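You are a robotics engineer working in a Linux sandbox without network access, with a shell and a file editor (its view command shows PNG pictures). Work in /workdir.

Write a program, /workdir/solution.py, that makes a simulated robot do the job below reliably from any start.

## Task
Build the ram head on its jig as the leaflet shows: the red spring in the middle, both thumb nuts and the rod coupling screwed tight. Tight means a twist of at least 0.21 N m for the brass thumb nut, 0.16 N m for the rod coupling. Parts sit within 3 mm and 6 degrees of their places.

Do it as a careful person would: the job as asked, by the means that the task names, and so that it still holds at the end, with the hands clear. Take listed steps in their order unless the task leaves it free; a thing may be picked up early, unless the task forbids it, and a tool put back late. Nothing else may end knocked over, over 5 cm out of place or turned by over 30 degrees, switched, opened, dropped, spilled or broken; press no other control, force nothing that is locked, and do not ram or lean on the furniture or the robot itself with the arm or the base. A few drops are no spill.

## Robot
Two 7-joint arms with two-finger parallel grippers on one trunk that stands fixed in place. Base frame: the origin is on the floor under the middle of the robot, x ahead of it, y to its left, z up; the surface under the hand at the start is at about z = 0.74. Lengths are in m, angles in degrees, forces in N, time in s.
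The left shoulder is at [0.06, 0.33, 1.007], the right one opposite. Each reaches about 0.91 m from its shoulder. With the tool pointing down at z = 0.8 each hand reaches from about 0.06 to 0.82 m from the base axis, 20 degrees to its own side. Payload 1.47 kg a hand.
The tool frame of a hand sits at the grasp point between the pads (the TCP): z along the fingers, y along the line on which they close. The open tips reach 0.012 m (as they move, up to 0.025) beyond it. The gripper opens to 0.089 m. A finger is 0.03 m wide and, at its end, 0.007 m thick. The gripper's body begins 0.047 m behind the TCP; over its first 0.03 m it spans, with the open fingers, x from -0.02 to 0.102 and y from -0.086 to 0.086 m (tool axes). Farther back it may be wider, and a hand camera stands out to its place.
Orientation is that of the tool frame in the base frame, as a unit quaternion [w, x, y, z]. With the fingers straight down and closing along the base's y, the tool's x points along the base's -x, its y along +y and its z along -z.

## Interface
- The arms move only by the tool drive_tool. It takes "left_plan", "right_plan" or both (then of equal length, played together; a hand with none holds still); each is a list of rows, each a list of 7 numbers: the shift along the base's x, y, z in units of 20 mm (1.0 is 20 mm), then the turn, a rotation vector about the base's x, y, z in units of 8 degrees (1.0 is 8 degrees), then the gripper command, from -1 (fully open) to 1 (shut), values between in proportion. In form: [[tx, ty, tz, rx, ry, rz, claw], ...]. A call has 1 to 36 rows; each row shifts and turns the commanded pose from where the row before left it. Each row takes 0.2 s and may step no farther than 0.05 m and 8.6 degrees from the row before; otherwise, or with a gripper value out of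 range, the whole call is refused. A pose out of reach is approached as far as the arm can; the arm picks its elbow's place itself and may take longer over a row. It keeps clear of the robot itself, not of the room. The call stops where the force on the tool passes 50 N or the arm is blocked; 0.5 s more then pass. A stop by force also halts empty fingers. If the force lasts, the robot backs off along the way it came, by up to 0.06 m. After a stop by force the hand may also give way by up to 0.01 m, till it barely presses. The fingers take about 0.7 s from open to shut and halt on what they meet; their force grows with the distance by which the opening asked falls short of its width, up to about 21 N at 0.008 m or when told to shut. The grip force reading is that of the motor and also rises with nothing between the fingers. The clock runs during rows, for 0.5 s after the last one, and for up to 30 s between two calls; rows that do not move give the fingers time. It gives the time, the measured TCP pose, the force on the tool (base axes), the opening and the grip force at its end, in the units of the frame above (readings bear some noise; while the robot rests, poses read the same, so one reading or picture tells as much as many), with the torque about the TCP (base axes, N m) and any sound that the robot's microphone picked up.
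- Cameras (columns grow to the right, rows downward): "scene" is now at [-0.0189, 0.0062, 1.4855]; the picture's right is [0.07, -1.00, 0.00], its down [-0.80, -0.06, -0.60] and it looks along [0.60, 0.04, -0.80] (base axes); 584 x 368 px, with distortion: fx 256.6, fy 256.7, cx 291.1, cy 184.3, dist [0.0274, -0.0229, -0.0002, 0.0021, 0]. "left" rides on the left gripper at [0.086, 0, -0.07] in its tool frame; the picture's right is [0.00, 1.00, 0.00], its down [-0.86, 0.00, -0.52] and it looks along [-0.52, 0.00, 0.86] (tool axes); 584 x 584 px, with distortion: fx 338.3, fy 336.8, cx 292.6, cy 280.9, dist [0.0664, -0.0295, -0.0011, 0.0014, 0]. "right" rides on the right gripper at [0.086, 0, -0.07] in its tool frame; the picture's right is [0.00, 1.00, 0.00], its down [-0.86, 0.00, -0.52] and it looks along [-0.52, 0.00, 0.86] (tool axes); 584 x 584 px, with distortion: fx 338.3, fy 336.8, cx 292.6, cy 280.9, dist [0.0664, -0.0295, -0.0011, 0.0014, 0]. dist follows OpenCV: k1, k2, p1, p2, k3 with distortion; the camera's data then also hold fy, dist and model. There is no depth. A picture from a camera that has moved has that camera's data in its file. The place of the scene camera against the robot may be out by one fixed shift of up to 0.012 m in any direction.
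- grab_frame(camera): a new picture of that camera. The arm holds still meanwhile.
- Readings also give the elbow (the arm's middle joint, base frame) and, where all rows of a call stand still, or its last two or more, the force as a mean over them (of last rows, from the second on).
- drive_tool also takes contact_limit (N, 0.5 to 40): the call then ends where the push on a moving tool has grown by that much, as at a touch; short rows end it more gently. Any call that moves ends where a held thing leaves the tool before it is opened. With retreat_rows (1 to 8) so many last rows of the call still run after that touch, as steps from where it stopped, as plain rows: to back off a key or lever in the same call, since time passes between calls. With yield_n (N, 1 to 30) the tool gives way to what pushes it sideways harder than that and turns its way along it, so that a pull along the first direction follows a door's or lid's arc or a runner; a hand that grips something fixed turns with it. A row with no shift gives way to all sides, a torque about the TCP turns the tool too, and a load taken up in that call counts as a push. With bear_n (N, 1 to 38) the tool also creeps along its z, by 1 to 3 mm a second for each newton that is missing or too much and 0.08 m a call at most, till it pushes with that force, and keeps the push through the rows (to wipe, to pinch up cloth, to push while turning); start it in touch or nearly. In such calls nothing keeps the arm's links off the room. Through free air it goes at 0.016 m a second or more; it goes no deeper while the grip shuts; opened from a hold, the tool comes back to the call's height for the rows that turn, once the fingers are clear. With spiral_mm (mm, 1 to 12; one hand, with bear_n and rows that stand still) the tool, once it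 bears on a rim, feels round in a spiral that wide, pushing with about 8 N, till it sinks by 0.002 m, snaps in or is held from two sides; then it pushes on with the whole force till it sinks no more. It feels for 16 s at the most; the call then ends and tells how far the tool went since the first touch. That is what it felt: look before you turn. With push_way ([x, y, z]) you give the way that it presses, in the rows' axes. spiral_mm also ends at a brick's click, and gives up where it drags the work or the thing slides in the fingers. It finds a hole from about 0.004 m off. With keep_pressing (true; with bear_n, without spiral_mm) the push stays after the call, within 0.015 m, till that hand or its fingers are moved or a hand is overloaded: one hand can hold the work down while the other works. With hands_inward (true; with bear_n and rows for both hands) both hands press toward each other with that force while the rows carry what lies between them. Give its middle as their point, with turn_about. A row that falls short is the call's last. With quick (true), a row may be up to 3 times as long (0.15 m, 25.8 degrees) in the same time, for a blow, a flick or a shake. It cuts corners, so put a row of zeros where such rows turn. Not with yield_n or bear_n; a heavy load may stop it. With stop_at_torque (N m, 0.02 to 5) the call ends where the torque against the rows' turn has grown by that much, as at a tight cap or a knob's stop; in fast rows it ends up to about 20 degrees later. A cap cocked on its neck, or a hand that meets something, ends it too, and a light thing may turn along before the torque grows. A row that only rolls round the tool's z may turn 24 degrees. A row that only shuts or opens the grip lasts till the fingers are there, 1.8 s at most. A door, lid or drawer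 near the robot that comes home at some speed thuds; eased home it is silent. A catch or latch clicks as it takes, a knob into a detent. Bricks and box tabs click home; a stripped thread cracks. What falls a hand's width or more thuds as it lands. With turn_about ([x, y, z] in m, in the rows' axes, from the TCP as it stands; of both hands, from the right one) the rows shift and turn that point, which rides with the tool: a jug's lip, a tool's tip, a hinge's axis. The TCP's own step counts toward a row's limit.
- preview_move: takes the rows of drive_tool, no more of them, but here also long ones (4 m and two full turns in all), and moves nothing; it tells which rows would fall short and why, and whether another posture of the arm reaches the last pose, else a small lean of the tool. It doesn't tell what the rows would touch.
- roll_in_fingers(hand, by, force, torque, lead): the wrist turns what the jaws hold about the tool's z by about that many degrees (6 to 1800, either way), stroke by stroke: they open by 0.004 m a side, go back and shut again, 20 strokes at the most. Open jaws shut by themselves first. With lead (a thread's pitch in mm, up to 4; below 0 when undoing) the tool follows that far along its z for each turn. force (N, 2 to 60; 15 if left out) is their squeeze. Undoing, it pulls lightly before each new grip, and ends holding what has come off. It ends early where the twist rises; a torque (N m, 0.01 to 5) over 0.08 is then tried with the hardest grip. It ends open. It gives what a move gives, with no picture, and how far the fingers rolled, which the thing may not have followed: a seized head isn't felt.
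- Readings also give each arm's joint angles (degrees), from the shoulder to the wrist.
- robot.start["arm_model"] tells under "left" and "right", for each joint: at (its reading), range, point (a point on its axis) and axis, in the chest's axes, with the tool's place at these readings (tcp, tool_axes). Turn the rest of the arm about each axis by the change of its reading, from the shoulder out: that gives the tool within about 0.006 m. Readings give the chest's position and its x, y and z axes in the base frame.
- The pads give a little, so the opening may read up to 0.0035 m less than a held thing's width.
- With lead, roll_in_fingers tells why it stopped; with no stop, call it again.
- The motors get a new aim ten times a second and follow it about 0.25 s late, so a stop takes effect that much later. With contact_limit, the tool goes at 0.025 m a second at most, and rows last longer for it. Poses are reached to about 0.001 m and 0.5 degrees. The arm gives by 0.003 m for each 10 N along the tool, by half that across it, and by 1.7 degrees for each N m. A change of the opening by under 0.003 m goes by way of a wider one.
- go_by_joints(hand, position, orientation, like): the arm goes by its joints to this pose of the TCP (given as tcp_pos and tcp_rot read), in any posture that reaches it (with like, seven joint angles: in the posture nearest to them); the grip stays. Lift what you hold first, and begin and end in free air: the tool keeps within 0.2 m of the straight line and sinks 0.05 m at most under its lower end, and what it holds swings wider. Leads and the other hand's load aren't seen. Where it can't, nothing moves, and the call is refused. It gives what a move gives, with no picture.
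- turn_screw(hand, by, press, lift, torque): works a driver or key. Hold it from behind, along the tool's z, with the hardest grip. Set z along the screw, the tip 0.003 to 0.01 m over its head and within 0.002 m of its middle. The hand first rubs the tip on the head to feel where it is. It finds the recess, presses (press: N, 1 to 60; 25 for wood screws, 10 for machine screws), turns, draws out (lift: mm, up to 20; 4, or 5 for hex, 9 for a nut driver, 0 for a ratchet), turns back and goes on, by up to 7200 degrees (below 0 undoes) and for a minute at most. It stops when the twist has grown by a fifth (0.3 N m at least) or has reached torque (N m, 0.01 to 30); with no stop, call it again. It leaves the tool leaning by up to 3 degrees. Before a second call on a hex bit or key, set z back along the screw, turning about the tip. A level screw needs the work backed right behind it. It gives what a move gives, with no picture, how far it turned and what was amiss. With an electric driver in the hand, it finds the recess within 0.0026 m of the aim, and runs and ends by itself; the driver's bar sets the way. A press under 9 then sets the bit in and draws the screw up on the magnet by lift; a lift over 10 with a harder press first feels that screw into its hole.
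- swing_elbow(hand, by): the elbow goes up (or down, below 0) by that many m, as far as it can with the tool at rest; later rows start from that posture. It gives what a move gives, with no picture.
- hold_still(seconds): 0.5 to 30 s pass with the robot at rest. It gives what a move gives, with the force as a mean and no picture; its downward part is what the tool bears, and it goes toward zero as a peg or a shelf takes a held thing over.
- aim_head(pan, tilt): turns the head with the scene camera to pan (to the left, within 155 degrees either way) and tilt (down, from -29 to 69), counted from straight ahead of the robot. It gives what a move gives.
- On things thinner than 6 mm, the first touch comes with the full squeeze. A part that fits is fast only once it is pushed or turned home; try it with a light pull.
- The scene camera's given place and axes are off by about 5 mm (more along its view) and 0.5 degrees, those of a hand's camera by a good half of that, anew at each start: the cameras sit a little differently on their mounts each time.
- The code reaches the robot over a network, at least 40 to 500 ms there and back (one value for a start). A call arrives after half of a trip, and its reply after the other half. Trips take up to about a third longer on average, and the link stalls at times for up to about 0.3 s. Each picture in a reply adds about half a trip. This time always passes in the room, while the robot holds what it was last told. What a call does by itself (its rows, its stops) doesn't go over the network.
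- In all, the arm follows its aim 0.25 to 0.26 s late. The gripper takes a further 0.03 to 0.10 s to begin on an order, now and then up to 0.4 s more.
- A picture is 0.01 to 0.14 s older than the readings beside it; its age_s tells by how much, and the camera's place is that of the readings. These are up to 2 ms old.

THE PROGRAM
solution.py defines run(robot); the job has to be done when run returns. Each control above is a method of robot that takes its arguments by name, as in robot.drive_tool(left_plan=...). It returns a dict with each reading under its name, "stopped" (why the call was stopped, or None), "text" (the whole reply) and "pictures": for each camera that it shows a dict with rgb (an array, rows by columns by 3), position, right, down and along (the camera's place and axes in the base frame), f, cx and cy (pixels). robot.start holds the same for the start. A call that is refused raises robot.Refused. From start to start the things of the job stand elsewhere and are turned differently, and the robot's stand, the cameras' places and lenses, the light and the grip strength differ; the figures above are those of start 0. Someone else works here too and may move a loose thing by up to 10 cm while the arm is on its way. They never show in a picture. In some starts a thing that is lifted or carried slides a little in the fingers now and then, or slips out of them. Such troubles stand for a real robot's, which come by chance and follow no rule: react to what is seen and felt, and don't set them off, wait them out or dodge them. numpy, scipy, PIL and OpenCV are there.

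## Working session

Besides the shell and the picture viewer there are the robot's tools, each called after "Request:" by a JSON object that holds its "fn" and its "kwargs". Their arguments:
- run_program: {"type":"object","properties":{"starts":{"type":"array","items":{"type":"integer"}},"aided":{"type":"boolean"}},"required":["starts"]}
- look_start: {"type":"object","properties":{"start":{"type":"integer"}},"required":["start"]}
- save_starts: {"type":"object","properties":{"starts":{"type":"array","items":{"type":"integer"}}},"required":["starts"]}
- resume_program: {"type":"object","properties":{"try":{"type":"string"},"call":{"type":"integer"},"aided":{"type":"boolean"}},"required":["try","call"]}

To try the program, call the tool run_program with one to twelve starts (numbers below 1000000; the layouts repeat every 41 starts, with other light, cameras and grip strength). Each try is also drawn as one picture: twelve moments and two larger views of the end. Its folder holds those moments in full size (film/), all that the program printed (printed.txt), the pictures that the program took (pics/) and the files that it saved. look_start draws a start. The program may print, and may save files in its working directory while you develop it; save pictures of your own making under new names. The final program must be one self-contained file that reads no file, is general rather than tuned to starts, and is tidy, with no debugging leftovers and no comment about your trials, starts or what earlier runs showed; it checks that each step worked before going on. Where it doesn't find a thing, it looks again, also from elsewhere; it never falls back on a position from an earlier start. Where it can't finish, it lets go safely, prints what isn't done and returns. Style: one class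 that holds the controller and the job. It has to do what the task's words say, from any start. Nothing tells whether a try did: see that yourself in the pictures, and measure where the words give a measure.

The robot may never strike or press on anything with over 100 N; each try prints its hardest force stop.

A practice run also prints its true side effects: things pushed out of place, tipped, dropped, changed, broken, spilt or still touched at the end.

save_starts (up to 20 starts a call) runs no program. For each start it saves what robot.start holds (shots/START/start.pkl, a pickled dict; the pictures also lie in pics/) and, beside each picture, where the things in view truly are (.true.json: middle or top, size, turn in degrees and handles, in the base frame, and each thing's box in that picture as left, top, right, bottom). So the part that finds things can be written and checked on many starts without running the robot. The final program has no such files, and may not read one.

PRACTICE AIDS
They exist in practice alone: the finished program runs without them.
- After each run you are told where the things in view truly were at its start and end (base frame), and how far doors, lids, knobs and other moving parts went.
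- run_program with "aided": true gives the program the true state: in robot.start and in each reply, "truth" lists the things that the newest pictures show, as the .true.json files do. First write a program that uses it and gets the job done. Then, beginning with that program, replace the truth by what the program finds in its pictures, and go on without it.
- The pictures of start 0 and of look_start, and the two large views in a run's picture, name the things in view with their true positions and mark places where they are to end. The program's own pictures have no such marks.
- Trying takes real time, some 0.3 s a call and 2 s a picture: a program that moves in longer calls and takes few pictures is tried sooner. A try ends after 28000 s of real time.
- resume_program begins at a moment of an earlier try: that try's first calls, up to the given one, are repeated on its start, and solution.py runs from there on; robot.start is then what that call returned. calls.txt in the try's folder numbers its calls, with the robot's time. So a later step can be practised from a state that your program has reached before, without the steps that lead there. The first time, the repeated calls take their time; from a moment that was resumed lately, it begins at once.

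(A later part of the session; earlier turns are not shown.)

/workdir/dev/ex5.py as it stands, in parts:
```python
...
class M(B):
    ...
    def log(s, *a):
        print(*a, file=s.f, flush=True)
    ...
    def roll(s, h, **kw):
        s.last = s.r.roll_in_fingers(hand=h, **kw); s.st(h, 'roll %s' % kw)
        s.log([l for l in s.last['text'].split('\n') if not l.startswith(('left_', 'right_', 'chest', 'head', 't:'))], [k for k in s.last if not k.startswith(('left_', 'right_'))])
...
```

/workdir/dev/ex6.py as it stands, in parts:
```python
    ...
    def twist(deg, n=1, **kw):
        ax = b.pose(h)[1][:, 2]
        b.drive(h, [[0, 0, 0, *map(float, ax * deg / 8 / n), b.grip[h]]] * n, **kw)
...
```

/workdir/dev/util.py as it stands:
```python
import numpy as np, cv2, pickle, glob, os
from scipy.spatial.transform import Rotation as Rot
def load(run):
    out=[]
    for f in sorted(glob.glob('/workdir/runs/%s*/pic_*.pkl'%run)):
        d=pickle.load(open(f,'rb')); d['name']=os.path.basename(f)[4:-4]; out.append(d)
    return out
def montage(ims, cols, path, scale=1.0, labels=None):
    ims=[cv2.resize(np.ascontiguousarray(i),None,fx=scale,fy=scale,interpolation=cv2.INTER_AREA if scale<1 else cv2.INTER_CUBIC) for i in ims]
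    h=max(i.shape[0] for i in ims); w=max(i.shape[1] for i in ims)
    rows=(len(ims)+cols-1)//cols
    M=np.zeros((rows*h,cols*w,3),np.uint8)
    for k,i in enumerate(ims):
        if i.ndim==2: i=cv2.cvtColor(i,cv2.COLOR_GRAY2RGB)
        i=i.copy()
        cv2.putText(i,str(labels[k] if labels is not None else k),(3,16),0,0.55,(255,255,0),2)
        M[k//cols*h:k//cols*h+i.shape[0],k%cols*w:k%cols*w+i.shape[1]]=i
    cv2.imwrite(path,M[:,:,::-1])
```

```bash
cd /workdir && cut -c1-260 runs/009_start0/log.txt | sed 's/the force on the tool changed by.*/CONTACT/'
```

```text
 pre t 445.7 [ 0.646  -0.2696  0.8044] err [ 0.  -0.9  0.9] lean [2.8 1.3] F [0.3, -0.2, 0.0] T [0.01, 0.01, -0.01] gap 0.0408 0.1 None
 down t 448.0 [ 0.6464 -0.2682  0.7683] err [ 0.4  0.5 -0.2] lean [2.8 1.3] F [-0.1, 1.1, 0.9] T [0.03, 0.01, -0.01] gap 0.0406 0.0 None
 shut t 449.3 [ 0.6463 -0.2683  0.7685] err [0.3 0.4 0. ] lean [2.8 1.3] F [-0.1, 0.0, 0.8] T [0.0, 0.0, 0.0] gap 0.0276 20.8 None
 up t 451.3 [ 0.647  -0.2681  0.9315]  lean [2.8 1.4] F [0.4, 0.3, -0.9] T [-0.02, 0.02, 0.04] gap 0.0276 21.3 None
nut a t 454.4 [ 0.6112 -0.0921  0.9002] err [ 0.2 -1.1  0.2] lean [2.7 1. ] F [0.1, 0.3, -0.7] T [0.0, -0.01, -0.03] gap 0.0276 20.9 None
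nut b t 455.7 [ 0.6106 -0.0919  0.8904] err [-0.4 -0.9  1.4] lean [2.7 1. ] F [0.2, -0.9, -0.1] T [0.03, 0.02, -0.02] gap 0.0276 20.4 None
nut b t 456.9 [ 0.6111 -0.09    0.8811] err [0.1 1.  0.1] lean [2.7 1. ] F [0.7, 0.2, -0.5] T [0.01, -0.01, -0.02] gap 0.0276 21.3 None
nut in t 458.3 [ 0.6115 -0.0894  0.8766] err [ 0.5  1.6 10.6] lean [2.7 1. ] F [-0.5, 0.2, -0.7] T [0.02, 0.0, 0.01] gap 0.0273 20.9 stopped in row 1 (right hand): CONTACT
on J7 3.2 t 460.2 [ 0.6117 -0.09    0.8765]  lean [2.7 1. ] F [0.6, 0.6, -1.1] T [-0.02, 0.0, -0.03] gap 0.0273 21.1 None
spiral t 471.4 [ 0.6111 -0.0913  0.869 ]  lean [3.5 1.2] F [-0.2, -1.2, -0.2] T [-0.05, 0.01, -0.02] gap 0.0265 21.4 stopped in row 3 (right hand): it sank and bears again, or is held from two sides; the commanded pose is now the measured one
 the first touch: [-0.0004, -0.0001, -0.0006]
chest position: [0.0, 0.0002, 1.007]
chest axes: [[1.0, 0.0, 0.0], [0.0, 1.0, 0.0], [0.0, 0.0, 1.0]]
head pan, tilt: [4.3, 53.2]
stopped in row 3 (right hand): it sank and bears again, or is held from two sides; the commanded pose is now the measured one
bear depth 9.0 t 473.4 [ 0.6111 -0.0913  0.869 ]  lean [3.6 1.3] F [-2.1, -2.2, 4.5] T [-0.05, 0.11, -0.01] gap 0.0265 21.4 None
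roll {'by': 1800, 'lead': 1.25, 'torque': 0.25, 'force': 60} t 541.9 [ 0.6097 -0.0916  0.8654]  lean [3.9 0.5] F [0.0, 0.0, -0.7] T [-0.04, -0.01, 0.05] gap 0.0411 0.2 None
['fingers rolled: 1080.0', 'strokes: 7'] ['stopped', 'text', 't', 'chest position', 'chest axes', 'head pan, tilt', 'fingers rolled', 'strokes', 'truth', 'pictures']
roll {'by': 1800, 'lead': 1.25, 'torque': 0.25, 'force': 60} t 607.2 [ 0.6095 -0.0915  0.8614]  lean [3.8 0.2] F [0.3, 0.3, 0.0] T [0.02, -0.01, 0.02] gap 0.0411 0.0 None
['fingers rolled: 900.0', 'strokes: 6'] ['stopped', 'text', 't', 'chest position', 'chest axes', 'head pan, tilt', 'fingers rolled', 'strokes', 'truth', 'pictures']
roll {'by': 1800, 'lead': 1.25, 'torque': 0.25, 'force': 60} t 642.7 [ 0.609  -0.0916  0.8609]  lean [ 3.9 -0.1] F [-0.1, -0.2, 0.3] T [0.02, 0.03, 0.01] gap 0.0411 0.1 the twist at the wrist rose to the torque asked for
['fingers rolled: 184.0', 'strokes: 4', 'stopped: the twist at the wrist rose to the torque asked for'] ['stopped', 'text', 't', 'chest position', 'chest axes', 'head pan, tilt', 'fingers rolled', 'strokes', 'truth', 'pictures']
  probe [0.34, 0.27, 0.19, 0.21, 0.23, 0.14, 0.13, 0.15] 0.0279 40.0
  probe [0.14, 0.13, 0.15, 0.15, 0.11, 0.13, 0.09, 0.07] 0.0281 46.6
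  probe [0.14, 0.09, 0.07, -0.01, 0.06, 0.01, 0.01, 0.1] 0.0277 53.4
  probe [-0.03, 0.0, 0.05, 0.13, 0.1, 0.17, 0.19, 0.28] 0.0276 59.6
  probe [0.08, 0.17, 0.21, 0.24, 0.25, 0.27, 0.19, 0.28] 0.028 66.2
stop_at_torque J7 63.0 t 708.4 [ 0.6082 -0.0912  0.861 ]  lean [ 3.6 -0.5] F [2.5, 1.4, -0.2] T [0.03, -0.06, 0.01] gap 0.0275 20.5 stopped in row 2 (right hand): the torque grew by the amount asked; the commanded pose is now the measured one
["right joints allow a turn about the tool's z of: [140.0, -270.0]", 'stopped in row 2 (right hand): the torque grew by the amount asked; the commanded pose is now the measured one']
 pre t 720.6 [ 0.7495 -0.2058  0.8027] err [-1.5 -0.5 -0.8] lean [0.2 0.2] F [-0.6, -0.2, -0.5] T [0.0, 0.0, 0.01] gap 0.0405 0.0 None
 down t 722.8 [ 0.751  -0.2064  0.7684] err [ 0.  -1.1 -0.1] lean [0.2 0.2] F [0.2, 0.8, 0.0] T [-0.03, 0.01, 0.01] gap 0.0405 0.1 None
 shut t 724.3 [ 0.7508 -0.2064  0.768 ] err [-0.2 -1.1 -0.5] lean [0.2 0.2] F [-0.5, 0.3, -0.1] T [0.01, 0.02, -0.01] gap 0.027 20.9 None
 up t 726.3 [ 0.7497 -0.2048  0.9308]  lean [0.2 0.2] F [0.3, 0.4, -0.1] T [0.0, 0.02, 0.0] gap 0.027 20.2 None
nut a t 731.4 [0.6095 0.0329 0.9006] err [0.4 0.8 1.1] lean [ 0.1 -0.1] F [0.0, 0.3, 0.0] T [0.05, 0.04, 0.03] gap 0.027 20.9 None
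nut b t 732.5 [0.6084 0.0329 0.8894] err [-0.6  0.8  0.9] lean [ 0.2 -0.1] F [0.2, -0.1, -0.8] T [-0.02, -0.01, -0.02] gap 0.027 20.8 None
nut b t 733.5 [0.6078 0.0313 0.8795] err [-1.3 -0.9 -1. ] lean [ 0.1 -0.1] F [-0.5, -0.7, 0.0] T [-0.01, 0.0, 0.01] gap 0.027 20.7 None
nut in t 735.1 [0.6089 0.0318 0.8702] err [-0.2 -0.4  4.7] lean [ 0.1 -0.1] F [-0.2, 0.1, 0.5] T [-0.01, -0.01, 0.03] gap 0.027 20.4 stopped in row 1 (right hand): CONTACT
on J7 12.4 t 737.0 [0.6089 0.0318 0.8702]  lean [ 0.1 -0.1] F [-0.3, 0.7, 0.0] T [0.05, -0.04, 0.0] gap 0.027 21.3 None
bear depth 7.4 t 739.0 [0.6089 0.0318 0.8701]  lean [ 0.1 -0.1] F [-2.3, -1.5, 4.1] T [0.0, 0.09, -0.01] gap 0.027 21.1 None
roll {'by': 1800, 'lead': 1.25, 'torque': 0.25, 'force': 60} t 806.7 [0.6102 0.0318 0.867 ]  lean [-0.6  0.6] F [0.2, 0.1, -0.3] T [-0.04, -0.01, 0.0] gap 0.0415 0.1 None
['fingers rolled: 1060.0', 'strokes: 7'] ['stopped', 'text', 't', 'chest position', 'chest axes', 'head pan, tilt', 'fingers rolled', 'strokes', 'truth', 'pictures']
roll {'by': 1800, 'lead': 1.25, 'torque': 0.25, 'force': 60} t 871.8 [0.6102 0.032  0.8648]  lean [-0.1  0.5] F [0.7, 0.2, 0.5] T [0.01, 0.0, 0.03] gap 0.0415 0.0 None
['fingers rolled: 900.0', 'strokes: 6'] ['stopped', 'text', 't', 'chest position', 'chest axes', 'head pan, tilt', 'fingers rolled', 'strokes', 'truth', 'pictures']
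roll {'by': 1800, 'lead': 1.25, 'torque': 0.25, 'force': 60} t 940.0 [0.6093 0.0314 0.8631]  lean [-0.2  0.2] F [0.1, 0.2, -0.2] T [-0.01, -0.02, 0.02] gap 0.0415 0.1 the twist at the wrist rose to the torque asked for
['fingers rolled: 325.0', 'strokes: 8', 'stopped: the twist at the wrist rose to the torque asked for'] ['stopped', 'text', 't', 'chest position', 'chest axes', 'head pan, tilt', 'fingers rolled', 'strokes', 'truth', 'pictures']
  probe [0.22, 0.16, 0.1, 0.2, 0.18, 0.17, 0.09, 0.09] 0.0278 -5.1
  probe [0.19, 0.17, 0.15, 0.12, 0.14, 0.06, 0.07, 0.04] 0.0276 1.6
  probe [0.12, 0.08, 0.06, 0.04, -0.04, 0.03, 0.1, 0.17] 0.027 7.9
  probe [0.01, 0.08, 0.16, 0.22, 0.26, 0.22, 0.28, 0.25] 0.0274 14.0
  probe [0.26, 0.2, 0.26, 0.22, 0.18, 0.13, 0.19, 0.18] 0.0279 20.9
stop_at_torque J7 40.1 t 1006.2 [0.6096 0.0322 0.8635]  lean [-0.1  0.3] F [3.3, 2.4, 0.4] T [-0.04, -0.02, 0.17] gap 0.0272 20.8 stopped in row 10 (right hand): the torque grew by the amount asked; the commanded pose is now the measured one
["right joints allow a turn about the tool's z of: [150.0, -230.0]", 'stopped in row 10 (right hand): the torque grew by the amount asked; the commanded pose is now the measured one']
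```

```bash
cd /workdir
cat > dev/p0_head.py <<'EOF'
"""Build the press ram head on its jig, step by step as the leaflet shows.

The hand cameras survey the bench and are calibrated on the jig. Each part is then looked at
closely, taken with a grip that clears its neighbours, felt into its seat and checked there.
"""

import itertools
from functools import lru_cache
from types import SimpleNamespace as Record

import cv2
import numpy as np
from numpy.linalg import inv, norm
from scipy import ndimage
from scipy.optimize import least_squares
from scipy.spatial.transform import Rotation

MM = 0.001
AHEAD, LEFT, UP = np.eye(3)

# The robot.
SIDE = {"right": -1, "left": 1}
SHOULDER = {hand: np.array([0.06, 0.33 * side, 1.007]) for hand, side in SIDE.items()}
UPPER_ARM, FOREARM, FOREARM_BEND = 0.2977, 0.351, np.radians(12.8)
WRIST_BACK, WRIST_OFFSET = 0.247, 0.076
FULL_GAP = 89 * MM
DOWN = np.diag([-1.0, 1.0, -1.0])
TILTS = (0, 1, 2, 3, 4, 6, 9, 12, 16, 20, 25, 30, 35, 45, 50, 55, -5, -10, -15, -20, -25, -35, -45)

# The bench, and the part of it that is mapped (x and y limits).
BENCH_Z = 0.74
AREA = (0.15, 1.15, -0.8, 0.8)
RACK_TOP, RACK_FLANGE = 32 * MM, 7 * MM
LEAFLET_SLOPE, LEAFLET_TOP, CROCKERY_TOP = 2.9, 0.28, 0.13

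# The jig; heights count from the bench.
GUIDE_TOP, GUIDE_RADIUS = 52 * MM, 76 * MM
HOLE_RING, HOLE_RADIUS = 41.5 * MM, 8.5 * MM
STUD_TOP = 109.5 * MM
FOOT_HALF, FOOT_TOP = 88 * MM, 11 * MM
HOLES = [(0.0, 0.0)] + [(HOLE_RING * np.cos(a), HOLE_RING * np.sin(a))
                        for a in np.radians(np.arange(0, 360, 60))]
STUDS = [(0.0, -62 * MM), (0.0, 62 * MM)]
THREAD_PITCH_MM = 1.25


def shape(body, holes=(), face=0, grip=0, colour="grey", count=0):
    """A turned part, in mm: stacked cylinders (radius, bottom, top) and holes (x, y, radius).

    The holes open in the top of cylinder `face`; the fingers hold cylinder `grip`.
    """
    body = np.array(body, float) * MM
    return Record(body=body, holes=np.array(holes, float).reshape(-1, 3) * MM, face=body[face],
                  grip=body[grip], width=2 * body[grip, 0], middle=body[grip, 1:].mean() * UP,
                  height=body[:, 2].max(), radius=body[:, 0].max(), colour=colour, count=count)


SHAPES = {
    "punch": shape([(8, 0, 39), (11, 39, 49), (4.3, 49, 59.5)], face=1, grip=1, count=7),
    "red spring": shape([(9.8, 0, 25)], [(0, 0, 5)], colour="red", count=1),
    "yellow spring": shape([(9.8, 0, 25)], [(0, 0, 5)], colour="yellow", count=6),
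    "sleeve": shape([(8.8, 0, 36)], [(0, 0, 4.7)], count=2),
    "back plate": shape([(75.7, 0, 7), (13.8, 7, 29), (4, 29, 40.5)],
                        [(0, 62, 5), (0, -62, 5)], grip=1, count=1),
    "thumb nut": shape([(8.4, 0, 5), (13.4, 5, 16)], [(0, 0, 4.8)], face=1, grip=1,
                       colour="yellow", count=2),
    "coupling": shape([(15, 0, 18), (6.5, 18, 28), (10.9, 28, 34)], face=2, count=1),
    "guide": shape([(75.6, 42, 51.2)], [(x / MM, y / MM, 8.5) for x, y in HOLES]),
    "hole": shape([(8.5, 51.1, 51.2)]),
    "stud": shape([(4, 52, 109)]),
}
PARTS = [kind for kind, form in SHAPES.items() if form.count]

# The leaflet's steps. Heights of the part's foot, in mm: where it ends, where it meets the
# hole or stud, and how low it must be before the fingers may open; then the twist asked for.
STEPS = [
    ("punch", HOLES, 13, 52, 18, None),
    ("red spring", HOLES[:1], 62, 73, 66, None),
    ("yellow spring", HOLES[1:], 62, 73, 66, None),
    ("sleeve", STUDS, 52, 109.5, 57, None),
    ("back plate", HOLES[:1], 88, 109.5, 91, None),
    ("thumb nut", STUDS, 95, 109.5, 104.5, 0.21),
    ("coupling", HOLES[:1], 117, 129, 126, 0.16),
]


def unit(v):
    return v / norm(v, axis=-1, keepdims=True)


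def frame(position=(0.0, 0.0, 0.0), rotation=np.eye(3)):
    pose = np.eye(4)
    pose[:3, :3], pose[:3, 3] = rotation, position
    return pose


def carry(pose, points):
    """Points given in a pose's axes, expressed in its parent's."""
    return np.asarray(points) @ pose[:3, :3].T + pose[:3, 3]


def turn(vector):
    return Rotation.from_rotvec(vector).as_matrix()


def spin(degrees):
    return frame(rotation=turn(np.radians(degrees) * UP))


def raised(pose, height):
    return frame(height * UP) @ pose


def nudge(pose, twist, pivot):
    """Shift a pose by twist[:3] and turn it by twist[3:] about a pivot."""
    rotation = turn(twist[3:])
    return frame(pivot + twist[:3] + rotation @ (pose[:3, 3] - pivot), rotation @ pose[:3, :3])


def slide(direction):
    return np.r_[direction, 0.0, 0.0, 0.0]


def swivel(axis):
    return np.r_[0.0, 0.0, 0.0, axis]


def attitude(yaw, tilt, roll=0.0):
    """Tool axes: fingers down, leant about their closing line (camera up), then yawed."""
    return Rotation.from_euler("ZYX", [yaw, tilt, roll], degrees=True).as_matrix() @ DOWN


def lean(pose):
    """Degrees by which a pose's z axis is off the vertical."""
    return np.degrees(np.arccos(np.clip(pose[2, 2], -1.0, 1.0)))


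def apart(a, b):
    """Level distance between two points."""
    return float(np.hypot(a[0] - b[0], a[1] - b[1]))


def disc(radius):
    return cv2.getStructuringElement(cv2.MORPH_ELLIPSE, (2 * radius + 1,) * 2)


def tip_depth(gap):
    """How far the fingertips reach beyond the TCP; their links swing on an arc."""
    return np.sqrt(0.055 ** 2 - (gap / 2 - 0.009) ** 2) - 0.030


def finger_boxes(gap):
    """Both fingers as boxes (low corner, high corner) in the tool's axes."""
    sections = np.array([(15, 7.5, 0, 21), (16, 11, 19, 38), (18, 21, 36, 52), (18, 35, 50, 72)]) * MM
    return [np.sort([(-half, side * gap / 2, tip_depth(gap) - end),
                     (half, side * (gap / 2 + thick), tip_depth(gap) - start)], axis=0)
            for half, thick, start, end in sections for side in (1, -1)]


@lru_cache(maxsize=None)
def gripper_points(gap_mm):
    """Points all over the fingers, the gripper's body, its camera and the wrist."""
    boxes = [(box, 5 * MM) for box in finger_boxes(gap_mm * MM)]
    boxes += [(np.array(box) * MM, step * MM) for box, step in (
        ([(-24, -64, -80), (24, 64, -45)], 7), ([(-36, -58, -150), (36, 58, -80)], 9),
        ([(-60, -25, -160), (-36, 25, -102)], 9), ([(-45, -45, -210), (45, 45, -150)], 15),
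        ([(70, -18, -92), (105, 18, -58)], 7), ([(36, -18, -125), (116, 18, -72)], 8),
        ([(-105, -105, -290), (105, 105, -210)], 25))]
    points = []
    for (low, high), step in boxes:
        axes = [np.linspace(a, b, int(np.ceil((b - a) / step)) + 1) for a, b in zip(low, high)]
        block = np.stack(np.meshgrid(*axes), -1).reshape(-1, 3)
        points.append(block[(np.isclose(block, low) | np.isclose(block, high)).any(1)])
    return np.concatenate(points)


@lru_cache(maxsize=None)
def part_points(kind):
    """Points on the rims of a part, in its own axes."""
    angle = np.linspace(0, 2 * np.pi, 32, endpoint=False)
    return np.concatenate([np.c_[r * np.cos(angle), r * np.sin(angle), np.full(32, z)]
                           for r, bottom, top in SHAPES[kind].body for z in (bottom, top)])


def resting(kind, x, y, floor, slant=0.0, heading=0.0):
    """A part's pose with its grip band over a point and its lowest rim on a floor."""
    rotation = Rotation.from_euler("ZY", [heading, slant], degrees=True).as_matrix()
    middle = rotation @ SHAPES[kind].middle
    lowest = (part_points(kind) @ rotation[2]).min()
    return frame([x - middle[0], y - middle[1], floor - lowest], rotation)


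def lying_slant(kind):
    """A lying punch rests on its head and its foot; the other parts lie level."""
    return 85.6 if kind == "punch" else 90.0


EOF
cat > dev/p2_vision.py <<'EOF'
    # ------------------------------------------------------------------ pictures

    @staticmethod
    def camera_pose(picture):
        left, _, right = np.linalg.svd(np.array([picture[k] for k in ("right", "down", "along")]).T)
        return frame(picture["position"], left @ right)

    def look(self, hand):
        return self.make_view(hand, self.robot.grab_frame(camera=hand)["pictures"][hand], self.gap(hand))

    def make_view(self, hand, picture, gap):
        """Prepare a hand camera's picture: its edges, its colours and where it is not blocked."""
        view = Record(hand=hand, given=self.camera_pose(picture), gap=gap, masks={},
                      focal=np.array([picture["f"], picture.get("fy", picture["f"])]),
                      centre=np.array([picture["cx"], picture["cy"]]),
                      dist=np.array(picture.get("dist", np.zeros(5)), float),
                      rgb=np.array(picture["rgb"], np.uint8))
        view.tool = view.given @ inv(self.camera_in_tool[hand])
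        view.tensor, view.edges = self.edge_field(view.rgb)
        logs = np.log(cv2.GaussianBlur(view.rgb.astype(np.float32), (0, 0), 1.0) + 6.0)
        view.chroma = logs[..., [0, 2]] - logs[..., 1:2]
        self.mount(view)
        return view

    def mount(self, view):
        """Place a view by its camera's calibration and mask the gripper out of it."""
        view.pose = view.given @ self.mount_error[view.hand]
        view.free = np.ones(view.rgb.shape[:2], np.uint8)
        for box in finger_boxes(view.gap):
            corners = carry(view.tool, list(itertools.product(*box.T)))
            pixels = self.project(view, corners, clip=False)
            cv2.fillConvexPoly(view.free, cv2.convexHull(pixels.astype(np.int32)), 0)
        view.free[int(0.925 * len(view.free)):] = 0
        view.free = cv2.erode(view.free, np.ones((7, 7)), borderValue=0)

    @staticmethod
    def project(view, points, pose=None, clip=True):
        """Pixels of points in the base frame; points far outside the view go to (-1, -1)."""
        pose = (view.pose if pose is None else pose).astype(points.dtype)
        local = (points - pose[:3, 3]) @ pose[:3, :3]
        depth = np.maximum(local[..., 2], 5 * MM)
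        x, y = local[..., 0] / depth, local[..., 1] / depth
        wide = x * x + y * y
        r2 = np.minimum(wide, 2.0)
        k1, k2, p1, p2, k3 = view.dist.tolist()
        radial = 1 + r2 * (k1 + r2 * (k2 + r2 * k3))
        pixels = np.stack([x * radial + 2 * p1 * x * y + p2 * (r2 + 2 * x * x),
                           y * radial + p1 * (r2 + 2 * y * y) + 2 * p2 * x * y], -1)
        pixels *= view.focal
        pixels += view.centre
        if clip:
            pixels[wide >= 2.0] = -1.0
        return pixels

    @staticmethod
    def sample(image, pixels):
        """Image values at any array of pixel positions; zero outside."""
        flat = pixels.reshape(-1, 2)
        padded = np.zeros((len(flat) // 256 + 1, 256, 2), np.float32)
        padded.reshape(-1, 2)[:len(flat)] = flat
        values = cv2.remap(image, padded, None, cv2.INTER_LINEAR)
        values = values.reshape((-1,) + image.shape[2:])[:len(flat)]
        return values.reshape(pixels.shape[:-1] + image.shape[2:])

    @staticmethod
    def edge_field(rgb):
        """The colour gradient's tensor, and its direction (doubled angle) scaled to 1 on edges."""
        smooth = cv2.GaussianBlur(rgb.astype(np.float32), (0, 0), 0.8)
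        gx, gy = (cv2.Scharr(smooth, cv2.CV_32F, *d, scale=1 / 32) for d in ((1, 0), (0, 1)))
        xx, yy, xy, brightness = (cv2.transform(image, np.full((1, 3), 1 / 3))
                                  for image in (gx * gx, gy * gy, gx * gy, smooth))
        peak = cv2.dilate(xx + yy, np.ones((3, 3))) + (1.3 + 0.012 * brightness) ** 2
        return cv2.merge([xx, yy, xy]), cv2.merge([(xx - yy) / peak, 2 * xy / peak])

    def learn_mat(self, views):
        """Take the commonest chroma that each camera sees on the bench as the mat's."""
        for hand in SIDE:
            chroma = np.concatenate([v.chroma[v.free > 0][::7] for v in views if v.hand == hand])
            counts, *bins = np.histogram2d(*chroma.T, bins=100, range=[(-1.25, 1.25)] * 2)
            best = np.unravel_index(ndimage.gaussian_filter(counts, 1.5).argmax(), counts.shape)
            self.mat[hand] = np.array([b[i] + 0.0125 for b, i in zip(bins, best)], np.float32)

    def colour_mask(self, view, colour):
        """Where a view shows a colour, judged against the mat so that a colour cast drops out."""
        if not view.masks:
            red, blue = np.moveaxis(view.chroma - self.mat[view.hand], -1, 0)
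            view.masks = {
                "mat": (abs(red) < 0.11) & (abs(blue) < 0.1),
                "yellow": (red > 0.2) & (blue < -0.12) & (red < 0.62 - 0.4 * blue),
                "red": (red > 0.62 - 0.4 * blue) & (red > 0.65),
                "blue": blue > 0.42 + 0.3 * np.maximum(red - 0.2, 0.0),
                "grey": (red > 0.09) & (red < 0.62) & (blue > -0.08) & (blue < 0.45)}
        return view.masks[colour].view(np.uint8)

    def colour_votes(self, views, points, colour):
        """For each point: how many views show a colour there, and how many see it at all."""
        shown, seen = np.zeros((2,) + points.shape[:-1], np.float32)
        for view in views:
            pixels = self.project(view, points)
            free = self.sample(view.free, pixels)
            shown += self.sample(self.colour_mask(view, colour), pixels) * free
            seen += free
        return shown, seen

    def nearest_views(self, views, point, count):
        """The views that show a point, those that show it largest first."""
        showing = [v for v in views if self.sample(v.free, self.project(v, point[None]))[0]]
        return sorted(showing, key=lambda v: norm(v.pose[:3, 3] - point))[:count]

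    # ------------------------------------------------------------------ fitting shapes

    @staticmethod
    def hidden(form, points, eye):
        """Which points a shape hides from an eye, all in the shape's axes."""
        ray = eye - points
        rise = np.where(abs(ray[:, 2]) < 1e-9, 1e-9, ray[:, 2])
        nearest = -(points[:, :2] * ray[:, :2]).sum(1) / ((ray[:, :2] ** 2).sum(1) + 1e-12)
        covered = np.zeros(len(points), bool)
        for radius, bottom, top in form.body:
            ends = (np.array([[min(bottom + 0.2 * MM, top - 0.2 * MM)], [top - 0.2 * MM]])
                    - points[:, 2]) / rise
            start, end = np.maximum(ends.min(0), 0.0), np.minimum(ends.max(0), 1.0)
            closest = points[:, :2] + np.clip(nearest, start, end)[:, None] * ray[:, :2]
            covered |= (start < end) & (np.hypot(*closest.T) < radius - 0.2 * MM)
        return covered

    def outline(self, kind, pose, view, floor=0.0):
        """The edges that a shape shows above a floor: points in its axes, image normals, weights."""
        form = SHAPES[kind]
        eye = carry(inv(pose), view.pose[:3, 3])
        circles = [(0.0, 0.0, r, z, 1.0 if (z == form.face[2] if eye[2] > 0 else z == bottom) else 0.4)
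                   for r, bottom, top in form.body for z in (bottom, top)]
        circles += [(x, y, r, form.face[2] if eye[2] > 0 else 0.0, 1.0) for x, y, r in form.holes]
        pieces = []
        for x, y, r, z, weight in circles:
            angle = np.linspace(0, 2 * np.pi, int(np.clip(r / MM * 3.5, 16, 60)), endpoint=False)
            cos, sin, one = np.cos(angle), np.sin(angle), np.ones_like(angle)
            pieces.append(np.array([x + r * cos, y + r * sin, z * one, -sin, cos, 0 * one, weight * one]).T)
        off_axis = np.hypot(*eye[:2])
        for (r, bottom, top), side in itertools.product(form.body, (1, -1)):
            angle = np.arctan2(eye[1], eye[0]) + side * np.arccos(min(r / off_axis, 1.0))
            flank = [r * np.cos(angle), r * np.sin(angle), 0, 0, 0, 1, 0.7 * off_axis / norm(eye)]
            pieces.append(flank + np.arange(bottom + MM, top - 0.5 * MM, 2 * MM)[:, None] * np.eye(7)[2])
        table = np.concatenate(pieces)
        table = table[~self.hidden(form, table[:, :3], eye) & (carry(pose, table[:, :3])[:, 2] > floor)]
        pixels = self.project(view, carry(pose, table[:, :3]))
        along = self.project(view, carry(pose, table[:, :3] + 0.1 * MM * table[:, 3:6])) - pixels
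        seen = self.sample(view.free, pixels) > 0
        normals = unit(along[:, ::-1] * [1, -1] + 1e-12)
        return Record(points=table[seen, :3], normals=normals[seen], weights=table[seen, 6],
                      share=table[seen, 6].sum() / (table[:, 6].sum() + 1e-9))

    def agreement(self, view, line, poses):
        """How well an outline lies on the picture's edges at each of some poses; 1 is best."""
        points = line.points @ np.swapaxes(poses[:, :3, :3], 1, 2) + poses[:, None, :3, 3]
        nx, ny = line.normals.T
        wanted = np.c_[nx * nx - ny * ny, 2 * nx * ny] * line.weights[:, None]
        found = self.sample(view.edges, self.project(view, points.astype(np.float32)))
        return found.reshape(len(poses), -1) @ wanted.ravel() / max(line.weights.sum(), 1e-9)

    def edge_points(self, view, line, pose, reach):
        """The picture's nearest edge along each normal of an outline, with a weight for it."""
        pixels = self.project(view, carry(pose, line.points))
        offsets = np.linspace(-reach, reach, int(8 * reach) + 1)
        tensor = self.sample(view.tensor, pixels[:, None] + line.normals[:, None] * offsets[:, None])
        nx, ny = line.normals.T[..., None]
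        energy = tensor[..., 0] * nx * nx + tensor[..., 1] * ny * ny + 2 * tensor[..., 2] * nx * ny
        strength = ndimage.gaussian_filter1d(np.sqrt(np.maximum(energy, 0.0)), 2.0, axis=1)
        peaks = (strength[:, 1:-1] >= strength[:, :-2]) & (strength[:, 1:-1] > strength[:, 2:])
        merit = peaks * strength[:, 1:-1] * np.exp(-0.5 * (offsets[1:-1] / (0.6 * reach)) ** 2)
        best = merit.argmax(1) + 1
        before, top, after = (strength[np.arange(len(best)), best + i] for i in (-1, 0, 1))
        fraction = np.clip(0.5 * (after - before) / np.maximum(2 * top - before - after, 1e-6), -1, 1)
        offset = offsets[best] + fraction * (offsets[1] - offsets[0])
        weight = np.sqrt(line.weights) * top / (top + 3.0) * (merit.max(1) > 0)
        return pixels + line.normals * offset[:, None], weight

    def fit(self, kind, pose, views, freedoms, floor=0.0):
        """Lay a shape on the edges in some views; returns its pose and the agreement.

        Each freedom is (twist, range, step): the range is searched in such steps, and it
        also tells how far the given pose is trusted. Turns are about the grip band.
        """
        pivot = carry(pose, SHAPES[kind].middle)
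        basis = np.array([twist for twist, _, _ in freedoms])
        ranges = np.array([span for _, span, _ in freedoms])
        views = [v for v in views if self.outline(kind, pose, v, floor).share > 0.4]
        if not views:
            return pose, 0.0

        def lines_at(amounts):
            return [self.outline(kind, nudge(pose, amounts @ basis, pivot), v, floor) for v in views]

        def scores(amounts, lines):
            twists = amounts @ basis
            poses = np.tile(np.eye(4), (len(twists), 1, 1))
            rotations = turn(twists[:, 3:])
            poses[:, :3, :3] = rotations @ pose[:3, :3]
            poses[:, :3, 3] = pivot + twists[:, :3] + rotations @ (pose[:3, 3] - pivot)
            return np.mean([self.agreement(v, line, poses) for v, line in zip(views, lines)], 0)

        grid = np.array(list(itertools.product(*[
            np.arange(-int(span / step), int(span / step) + 1) * step for _, span, step in freedoms])))
        merit = scores(grid, lines_at(0 * ranges)) - 0.02 * norm(grid / ranges, axis=1)
        amounts = grid[merit.argmax()]
        for reach in (3.0, 2.0, 1.5):
            lines = lines_at(amounts)
            now = nudge(pose, amounts @ basis, pivot)
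            found = [self.edge_points(v, line, now, reach) for v, line in zip(views, lines)]

            def misfit(trial):
                moved = nudge(pose, (trial * ranges) @ basis, pivot)
                return np.concatenate([0.5 * trial] + [
                    weight * ((self.project(v, carry(moved, line.points)) - pixels) * line.normals).sum(1)
                    for v, line, (pixels, weight) in zip(views, lines, found)])

            amounts = least_squares(misfit, amounts / ranges, loss="cauchy", f_scale=0.5,
                                    max_nfev=6).x * ranges
        return nudge(pose, amounts @ basis, pivot), float(scores(amounts[None], lines_at(amounts))[0])

    @staticmethod
    def level_freedoms(span, step=MM):
        return [(slide(AHEAD), span, step), (slide(LEFT), span, step)]

    def fit_resting(self, kind, pose, views, span):
        """Fit a part that rests on something; only several views can tell its height."""
        freedoms = self.level_freedoms(span)
        if kind == "back plate" or 45 < lean(pose) < 135:
            freedoms.append((swivel(UP), 0.12, 0.04))
        if len(views) > 1:
            freedoms.append((slide(UP), 4 * MM, 4 * MM))
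        return self.fit(kind, pose, views, freedoms)

    def colour_share(self, kind, pose, views):
        """The share of a shape's face (its side, if it lies) that shows the shape's colour."""
        form = SHAPES[kind]
        if lean(pose) < 45:
            angle = np.linspace(0, 2 * np.pi, 16, endpoint=False)
            points = np.c_[0.77 * form.face[0] * np.c_[np.cos(angle), np.sin(angle)],
                           np.full(16, form.face[2])]
        else:
            points = np.linspace(2 * MM, form.face[2] - 2 * MM, 16)[:, None] * UP
        shown, seen = self.colour_votes(views, carry(pose, points), form.colour)
        return shown.sum() / max(seen.sum(), 1.0)

    # ------------------------------------------------------------------ the jig and the cameras

    @staticmethod
    def grid(step, z):
        x, y = np.meshgrid(np.arange(*AREA[:2], step), np.arange(*AREA[2:], step), indexing="ij")
        return np.dstack([x, y, np.full_like(x, z)]).astype(np.float32)

    def ring_map(self, views, z, radii, step):
        """How well the views show level rings with these radii round each point at height z."""
        points = self.grid(step, z)
        total, count = np.zeros((2,) + points.shape[:2], np.float32)
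        half = int(max(radii) / step) + 2
        dx, dy = np.mgrid[-half:half + 1, -half:half + 1].astype(np.float32) * step
        ring = sum(np.maximum(1 - abs(np.hypot(dx, dy) - r) / step, 0) for r in radii)
        ring, twice = ring / ring.sum(), 2 * np.arctan2(dx, dy)
        for view in views:
            near = [np.flatnonzero(abs(axis - centre) < 1.1 * (view.pose[2, 3] - z)) for axis, centre
                    in ((points[:, 0, 0], view.pose[0, 3]), (points[0, :, 1], view.pose[1, 3]))]
            window = np.s_[near[0][0]:near[0][-1] + 1, near[1][0]:near[1][-1] + 1]
            pixels = self.project(view, points[window])
            free = self.sample(view.free, pixels).astype(np.float32)
            edges = self.edge_field(self.sample(view.rgb, pixels))[1]
            along, across, seen = (
                cv2.filter2D(image * free, -1, kernel, borderType=cv2.BORDER_CONSTANT) for image, kernel
                in ((edges[..., 0], ring * np.cos(twice)), (edges[..., 1], ring * np.sin(twice)), (1, ring)))
            total[window] += (along + across) * (seen > 0.6)
            count[window] += seen * (seen > 0.6)
        return points, total / (count + 0.1)

    def find_jig(self, views):
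        """The rough pose of the jig, from the view that shows its seven holes best."""
        best, pose, step = 0.35, None, 2 * MM
        for view in views:
            points, rings = self.ring_map([view], BENCH_Z + GUIDE_TOP, [HOLE_RADIUS], step)
            rings = cv2.dilate(rings, disc(1))
            for yaw in np.arange(-30, 30, 4):
                shifts = np.rint(np.array(HOLES) @ spin(yaw)[:2, :2].T / step).astype(int)
                score = np.mean([np.roll(rings, -shift, (0, 1)) for shift in shifts], 0)
                if score.max() > best:
                    best = score.max()
                    pose = frame([*points.reshape(-1, 3)[score.argmax(), :2], BENCH_Z]) @ spin(yaw)
        return pose

    def sight(self, kind, pose, view):
        """The pixel at which a view shows the middle of a shape's face, if it shows it well."""
        if self.outline(kind, pose, view).share < 0.9:
            return None
        pose, score = self.fit(kind, pose, [view], self.level_freedoms(3 * MM))
        return self.project(view, carry(pose, [SHAPES[kind].face[2] * UP]))[0] if score > 0.4 else None

    def calibrate(self, views, parts=()):
        """Solve for the jig's pose and both cameras' mounting errors.

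        The jig's holes have known places on it; standing parts tie the views together.
        """
        sights = []
        for view in views:
            guide, score = self.fit("guide", self.jig, [view], self.level_freedoms(14 * MM)
                                    + [(swivel(UP), 0.06, 0.03)])
            marks = [("hole", guide @ frame([x, y, 0.0]) if score > 0.3 else None) for x, y in HOLES]
            marks += [(part.kind, part.pose) for part in parts]
            seen = {i: self.sight(kind, pose, view) for i, (kind, pose) in enumerate(marks)
                    if pose is not None and norm(pose[:3, 3] - view.pose[:3, 3]) < 0.45}
            seen = {i: pixel for i, pixel in seen.items() if pixel is not None}
            if seen:
                sights.append((view, list(seen), np.array(list(seen.values()))))
        if any(sum(view.hand == hand and min(marks) < len(HOLES) for view, marks, _ in sights) < 3
               for hand in SIDE):
            raise RuntimeError("the jig is seen too badly to calibrate the cameras")
        first = frame([*self.jig[:2, 3], BENCH_Z], self.jig[:3, :3])
        holes = np.c_[HOLES, np.full(len(HOLES), SHAPES["hole"].height)]
        faces = np.array([[*part.pose[:2, 3], BENCH_Z + SHAPES[part.kind].face[2]] for part in parts])
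        spread = np.r_[0.05, 0.05, 0.3 * MM, 0.2, ([4 * MM] * 3 + [0.006] * 3) * 2,
                       [0.05, 0.05, 0.3 * MM] * len(parts)]

        def unpack(trial):
            v = trial * spread
            errors = {hand: frame(e[:3], turn(e[3:])) for hand, e in zip(SIDE, v[4:16].reshape(2, 6))}
            jig = nudge(first, np.r_[v[:3], v[3] * UP], first[:3, 3])
            return jig, errors, np.r_[carry(jig, holes), faces.reshape(-1, 3) + v[16:].reshape(-1, 3)]

        def misfit(trial):
            _, errors, points = unpack(trial)
            return np.concatenate([0.4 * trial] + [
                (self.project(view, points[marks], view.given @ errors[view.hand]) - pixels).ravel()
                for view, marks, pixels in sights])

        solved = least_squares(misfit, np.zeros(len(spread)), loss="soft_l1", f_scale=0.6, max_nfev=40)
        self.last_fit = solved
        self.jig, self.mount_error, _ = unpack(solved.x)
        for view in views:
            self.mount(view)

        def studs_seen(jig):
            poses = [jig @ frame([x, y, 0.0]) for x, y in STUDS]
            return sum(self.agreement(v, self.outline("stud", pose, v), pose[None])[0]
                       for pose in poses for v in views)

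        self.jig = max((self.jig @ spin(angle) for angle in (0, 60, -60)), key=studs_seen)
        self.bench = self.jig[2, 3]

    # ------------------------------------------------------------------ finding the parts

    def plate_turn(self, pose, views):
        """The back plate's pose, turned so that its two holes lie where the views show them."""
        def score(candidate):
            return sum(self.agreement(v, self.outline("back plate", candidate, v), candidate[None])[0]
                       for v in views)

        return max((pose @ spin(angle) for angle in np.arange(0, 180, 1.5)), key=score)

    def find_standing(self, kind, views):
        """Candidates for parts of a kind that stand on the bench, by the rings on their tops."""
        form = SHAPES[kind]
        radius, _, top = form.face
        radii = [radius] + [r for _, y, r in form.holes if y == 0]
        points, score = self.ring_map(views, self.bench + top + MM, radii, max(1.25 * MM, radius / 30))
        peaks = np.argwhere((score > 0.2) & (score == cv2.dilate(score, disc(4))))
        found = []
        for i, j in sorted(peaks, key=lambda p: -score[tuple(p)])[:50]:
            pose = frame([*points[i, j, :2], self.bench])
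            near = self.nearest_views(views, points[i, j], 4)
            if (apart(points[i, j], self.jig[:3, 3]) < GUIDE_RADIUS
                    or self.colour_share(kind, pose, near) < 0.55):
                continue
            if kind == "back plate":
                pose = self.plate_turn(self.fit_resting(kind, pose, near, 4 * MM)[0], near[:3])
            pose, agreement = self.fit_resting(kind, pose, near, 3 * MM)
            found.append(Record(kind=kind, pose=pose, score=agreement))
            if len(found) >= form.count + 5:
                break
        return found

    def missing(self, kind):
        return SHAPES[kind].count - sum(part.kind == kind for part in self.loose + self.fitted)

    def accept(self, candidates, least):
        """Add the best candidates to the loose parts, as many as are missing and as have room."""
        for part in sorted(candidates, key=lambda c: -c.score):
            form = SHAPES[part.kind]
            crowded = any(
                apart(carry(part.pose, form.middle), carry(other.pose, SHAPES[other.kind].middle))
                < 0.9 * (form.radius + SHAPES[other.kind].radius) for other in self.loose)
            if part.score > least and self.missing(part.kind) > 0 and not crowded:
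                self.loose.append(part)
EOF
cat > dev/tv.py <<'EOF'
import sys, json, time; sys.path.insert(0,'/workdir/dev')
from util import *
np.set_printoptions(suppress=True,precision=4,linewidth=170)
parts=[p for p in ('p1_motion','p2_vision','p3_plan','p4_job') if os.path.exists('/workdir/dev/%s.py'%p)]
src=open('/workdir/dev/p0_head.py').read()+('' if 'p1_motion' in parts else 'class RamHeadBuilder:\n')+'\n'.join(open('/workdir/dev/%s.py'%p).read() for p in parts)
open('/tmp/src.py','w').write(src)
exec(compile(src,'/tmp/src.py','exec'))
def mk(s):
    st=pickle.load(open('/workdir/shots/%d/start.pkl'%s,'rb'))
    if 'p1_motion' in parts: return RamHeadBuilder(Record(start=st))
    t=RamHeadBuilder(); t.mount_error={h:np.eye(4) for h in SIDE}; t.mat={}; t.loose=[]; t.fitted=[]
    t.camera_in_tool={}
    for h in SIDE:
        w,x,y,z=st[h+'_tcp_rot']
        t.camera_in_tool[h]=inv(frame(st[h+'_tcp_pos'],Rotation.from_quat([x,y,z,w]).as_matrix()))@t.camera_pose(st['pictures'][h])
    return t
def views(t,s):
    fs=sorted(glob.glob('/workdir/runs/006_start%d/pic_*.pkl'%s))
    return [t.make_view(f.split('_')[-1][:-4],pickle.load(open(f,'rb'))['pic'],0.089) for f in fs]
def show(t):
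    print('   jig',t.jig[:3,3],'yaw %.2f'%np.degrees(t.jig[1,0]),'res med %.2f'%np.median(abs(t.last_fit.fun)),len(t.last_fit.fun),*[(h,(t.mount_error[h][:3,3]*1000).round(1),Rotation.from_matrix(t.mount_error[h][:3,:3]).as_rotvec(degrees=True).round(2)) for h in SIDE])
def truth(s): return json.load(open('/workdir/shots/%d/pics/000_scene.true.json'%s))['things']
def errs(t,s):
    th=truth(s); E=[]
    for f in t.loose:
        p=f.pose[:3,3]; n=min(th,key=lambda a:apart(a['centre'],p))
        if apart(n['centre'],p)<0.015: E.append(np.r_[p[:2]-n['centre'][:2],p[2]-0.74]*1000)
    E=np.array(E); print('   err mean',E.mean(0).round(2),'rms',np.sqrt((E**2).mean(0)).round(2),'max',abs(E).max(0).round(1))
if __name__=='__main__':
  for s in map(int,sys.argv[1:]):
    t=mk(s); V=views(t,s); sur=V[:6]+V[10:16]; T=[time.time()]
    t.learn_mat(sur); t.jig=t.find_jig(sur); T.append(time.time()); print(s,t.jig[:3,3])
    t.calibrate(V); T.append(time.time()); show(t)
    C=[c for k in PARTS for c in t.find_standing(k,V)]; t.accept(C,0.3); T.append(time.time()); errs(t,s)
    t.calibrate(V,[p for p in t.loose if p.kind!='back plate']); T.append(time.time()); show(t)
    for p in t.loose: p.pose,p.score=t.fit_resting(p.kind,p.pose,t.nearest_views(V,p.pose[:3,3],4),3*MM)
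    errs(t,s); T.append(time.time())
    print('   missing',{k:t.missing(k) for k in PARTS if t.missing(k)},np.diff(T).round(1))
    print('   accepted',{k:[round(p.score,2) for p in t.loose if p.kind==k] for k in PARTS})
    print('   rejected',[(c.kind,round(c.score,2),c.pose[:2,3].round(3).tolist()) for c in sorted(C,key=lambda c:-c.score) if not any(c is p for p in t.loose) and not any(apart(c.pose[:3,3],p.pose[:3,3])<0.015 for p in t.loose)][:5])
EOF
(python3 dev/tv.py 2 7 8 > /tmp/a.txt 2>&1 & python3 dev/tv.py 14 15 18 > /tmp/b.txt 2>&1; wait; cat /tmp/a.txt /tmp/b.txt)
```

```text
2 [0.714 0.07  0.74 ]
   jig [0.7102 0.0705 0.7394] yaw 0.16 res med 0.38 166 ('right', array([0.1, 4.1, 1.3]), array([ 0.12, -0.01, -0.41])) ('left', array([ 0.9, -1.5,  1.3]), array([0.09, 0.22, 0.21]))
   err mean [ 0.4  -0.32 -0.77] rms [0.95 1.41 1.8 ] max [2.2 2.4 3.3]
   jig [0.7102 0.0703 0.7395] yaw 0.07 res med 0.37 420 ('right', array([0.3, 1.8, 1.7]), array([-0.46, -0.12, -0.15])) ('left', array([ 0.6, -2.5,  1. ]), array([-0.18,  0.32,  0.1 ]))
   err mean [-0.15 -0.14 -0.62] rms [0.74 1.24 2.26] max [1.6 1.9 6.9]
   missing {'punch': 1} [ 3.1  5.5 35.9 15.8  2.7]
   accepted {'punch': [0.6, 0.55, 0.52, 0.5, 0.46, 0.46], 'red spring': [0.85], 'yellow spring': [0.77, 0.77, 0.79, 0.71, 0.82, 0.8], 'sleeve': [0.72, 0.68], 'back plate': [0.66], 'thumb nut': [0.72, 0.7], 'coupling': [0.46]}
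   rejected [('sleeve', 0.24, [0.97, -0.693]), ('punch', 0.2, [0.909, -0.624]), ('back plate', 0.19, [0.968, -0.634]), ('back plate', 0.18, [0.949, -0.651]), ('sleeve', 0.18, [0.906, -0.647])]
7 [ 0.708 -0.084  0.74 ]
   jig [ 0.7097 -0.0793  0.7409] yaw 0.10 res med 0.28 168 ('right', array([-1.2, -2.9,  0.7]), array([-0.2 ,  0.03,  0.12])) ('left', array([-1.4, -2. ,  2.8]), array([-0.08, -0.22, -0.38]))
   err mean [-0.04  0.8   0.52] rms [0.48 0.96 0.89] max [1.1 1.5 1.6]
   jig [ 0.7099 -0.0793  0.7406] yaw 0.08 res med 0.19 423 ('right', array([-1.6, -2.3,  0.5]), array([0.01, 0.14, 0.12])) ('left', array([-2. , -0.7,  3.3]), array([ 0.26, -0.14, -0.22]))
   err mean [ 0.25  0.66 -0.16] rms [0.37 0.76 0.68] max [0.7 1.2 1.6]
   missing {} [ 3.5  4.7 43.7 16.1  2.3]
   accepted {'punch': [0.59, 0.57, 0.52, 0.54, 0.54, 0.52, 0.53], 'red spring': [0.82], 'yellow spring': [0.82, 0.81, 0.8, 0.81, 0.78, 0.81], 'sleeve': [0.73, 0.63], 'back plate': [0.67], 'thumb nut': [0.66, 0.62], 'coupling': [0.52]}
   rejected [('punch', 0.14, [0.935, -0.008]), ('sleeve', 0.13, [0.257, -0.455]), ('coupling', 0.13, [0.973, 0.001]), ('sleeve', 0.13, [0.256, 0.456]), ('coupling', 0.12, [0.252, 0.454])]
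8 [ 0.66  -0.076  0.74 ]
   jig [ 0.6596 -0.0796  0.7404] yaw 0.06 res med 0.27 158 ('right', array([ 1.6, -1.8, -0.6]), array([-0.33,  0.2 , -0.15])) ('left', array([-1.1, -0.1,  4.9]), array([-0.05,  0.18, -0.28]))
   err mean [-0.45  0.51  0.59] rms [0.72 0.8  1.46] max [1.3 2.  3.3]
   jig [ 0.6595 -0.0796  0.7405] yaw 0.03 res med 0.21 407 ('right', array([ 2.2, -0.2, -0.9]), array([ 0.07,  0.07, -0.22])) ('left', array([-1.5,  1. ,  5.1]), array([ 0.27,  0.27, -0.13]))
   err mean [-0.15  0.47 -0.13] rms [0.37 0.69 0.6 ] max [0.7 1.4 1.3]
   missing {} [ 3.   4.6 39.5 17.5  1.9]
   accepted {'punch': [0.56, 0.5, 0.47, 0.57, 0.45, 0.53, 0.57], 'red spring': [0.85], 'yellow spring': [0.82, 0.79, 0.76, 0.83, 0.8, 0.82], 'sleeve': [0.68, 0.61], 'back plate': [0.66], 'thumb nut': [0.69, 0.6], 'coupling': [0.5]}
   rejected [('back plate', 0.16, [0.972, 0.417]), ('punch', 0.16, [0.825, -0.714]), ('sleeve', 0.16, [0.828, 0.541]), ('punch', 0.15, [0.952, 0.679]), ('sleeve', 0.15, [0.808, 0.541])]
14 [ 0.612 -0.03   0.74 ]
   jig [ 0.6096 -0.0295  0.7405] yaw 0.23 res med 0.32 170 ('right', array([0.8, 1.7, 3.3]), array([-0.17, -0.22, -0.  ])) ('left', array([-3.3,  0.9, -0.8]), array([-0.03, -0.01, -0.5 ]))
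   err mean [-0.37  0.29  0.33] rms [0.98 0.9  0.75] max [1.9 1.6 1.5]
   jig [ 0.6095 -0.0295  0.7405] yaw 0.10 res med 0.31 432 ('right', array([0.3, 2.4, 3. ]), array([-0.  , -0.09,  0.04])) ('left', array([-3.2,  1.6,  0.1]), array([ 0.17, -0.11, -0.28]))
   err mean [-0.05  0.19  0.13] rms [0.6  0.56 0.83] max [1.6 1.  1.7]
   missing {'punch': 1} [ 3.3  5.6 38.  17.7  2. ]
   accepted {'punch': [0.45, 0.49, 0.59, 0.47, 0.39, 0.56], 'red spring': [0.83], 'yellow spring': [0.82, 0.79, 0.82, 0.72, 0.82, 0.77], 'sleeve': [0.68, 0.63], 'back plate': [0.6], 'thumb nut': [0.74, 0.63], 'coupling': [0.52]}
   rejected [('back plate', 0.16, [0.917, 0.461]), ('coupling', 0.16, [0.771, -0.276]), ('sleeve', 0.15, [0.971, -0.517]), ('sleeve', 0.15, [0.803, -0.712]), ('back plate', 0.14, [0.934, 0.483])]
15 [ 0.612 -0.082  0.74 ]
   jig [ 0.6102 -0.08    0.7396] yaw -0.22 res med 0.30 166 ('right', array([ 0.2,  0.2, -2.5]), array([-0.18, -0.22,  0.18])) ('left', array([1.5, 3.1, 5. ]), array([ 0.71, -0.37,  0.49]))
   err mean [ 0.46  0.11 -0.98] rms [0.86 0.86 1.31] max [1.8 1.7 2.5]
   jig [ 0.6102 -0.0801  0.7398] yaw -0.00 res med 0.19 388 ('right', array([-0. , -0. , -2.6]), array([-0.28, -0.17,  0.19])) ('left', array([0.6, 1.5, 4.5]), array([ 0.28, -0.12,  0.35]))
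   err mean [ 0.15 -0.13 -0.37] rms [0.55 0.65 0.69] max [1.5 1.2 1.4]
   missing {'punch': 1} [ 3.3  4.7 40.6 18.6  1.8]
   accepted {'punch': [0.58, 0.52, 0.52, 0.49, 0.42, 0.49], 'red spring': [0.84], 'yellow spring': [0.8, 0.8, 0.82, 0.79, 0.72, 0.79], 'sleeve': [0.68, 0.62], 'back plate': [0.64], 'thumb nut': [0.63, 0.65], 'coupling': [0.52]}
   rejected [('back plate', 0.16, [0.929, 0.415]), ('sleeve', 0.16, [0.981, -0.211]), ('sleeve', 0.16, [0.247, 0.544]), ('sleeve', 0.15, [0.817, 0.542]), ('back plate', 0.13, [0.941, 0.429])]
18 [ 0.612 -0.128  0.74 ]
   jig [ 0.6106 -0.1295  0.7405] yaw 0.30 res med 0.35 166 ('right', array([-0.6, -1.1, -1. ]), array([-0.07,  0.08, -0.33])) ('left', array([-0.7, -0.8,  3.4]), array([-0.16,  0.87, -0.69]))
   err mean [ 0.86 -0.35  1.2 ] rms [1.48 1.13 1.98] max [2.7 2.8 4.4]
   jig [ 0.6104 -0.1295  0.7402] yaw 0.15 res med 0.26 363 ('right', array([-0.9, -1.2, -0.9]), array([-0.1 ,  0.13, -0.3 ])) ('left', array([ 1.2, -1.1,  5.2]), array([-0.16,  0.31, -0.46]))
   err mean [0.57 0.22 0.54] rms [1.04 0.48 0.77] max [1.7 0.9 1.5]
   missing {'punch': 2} [ 3.3  4.4 38.4 15.7  1.8]
   accepted {'punch': [0.42, 0.52, 0.58, 0.4, 0.44], 'red spring': [0.78], 'yellow spring': [0.85, 0.8, 0.8, 0.81, 0.74, 0.81], 'sleeve': [0.67, 0.66], 'back plate': [0.56], 'thumb nut': [0.67, 0.67], 'coupling': [0.49]}
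   rejected [('sleeve', 0.34, [0.97, 0.499]), ('punch', 0.27, [0.67, 0.279]), ('coupling', 0.16, [0.566, 0.191]), ('back plate', 0.16, [0.937, 0.376]), ('punch', 0.15, [0.933, 0.656])]
```

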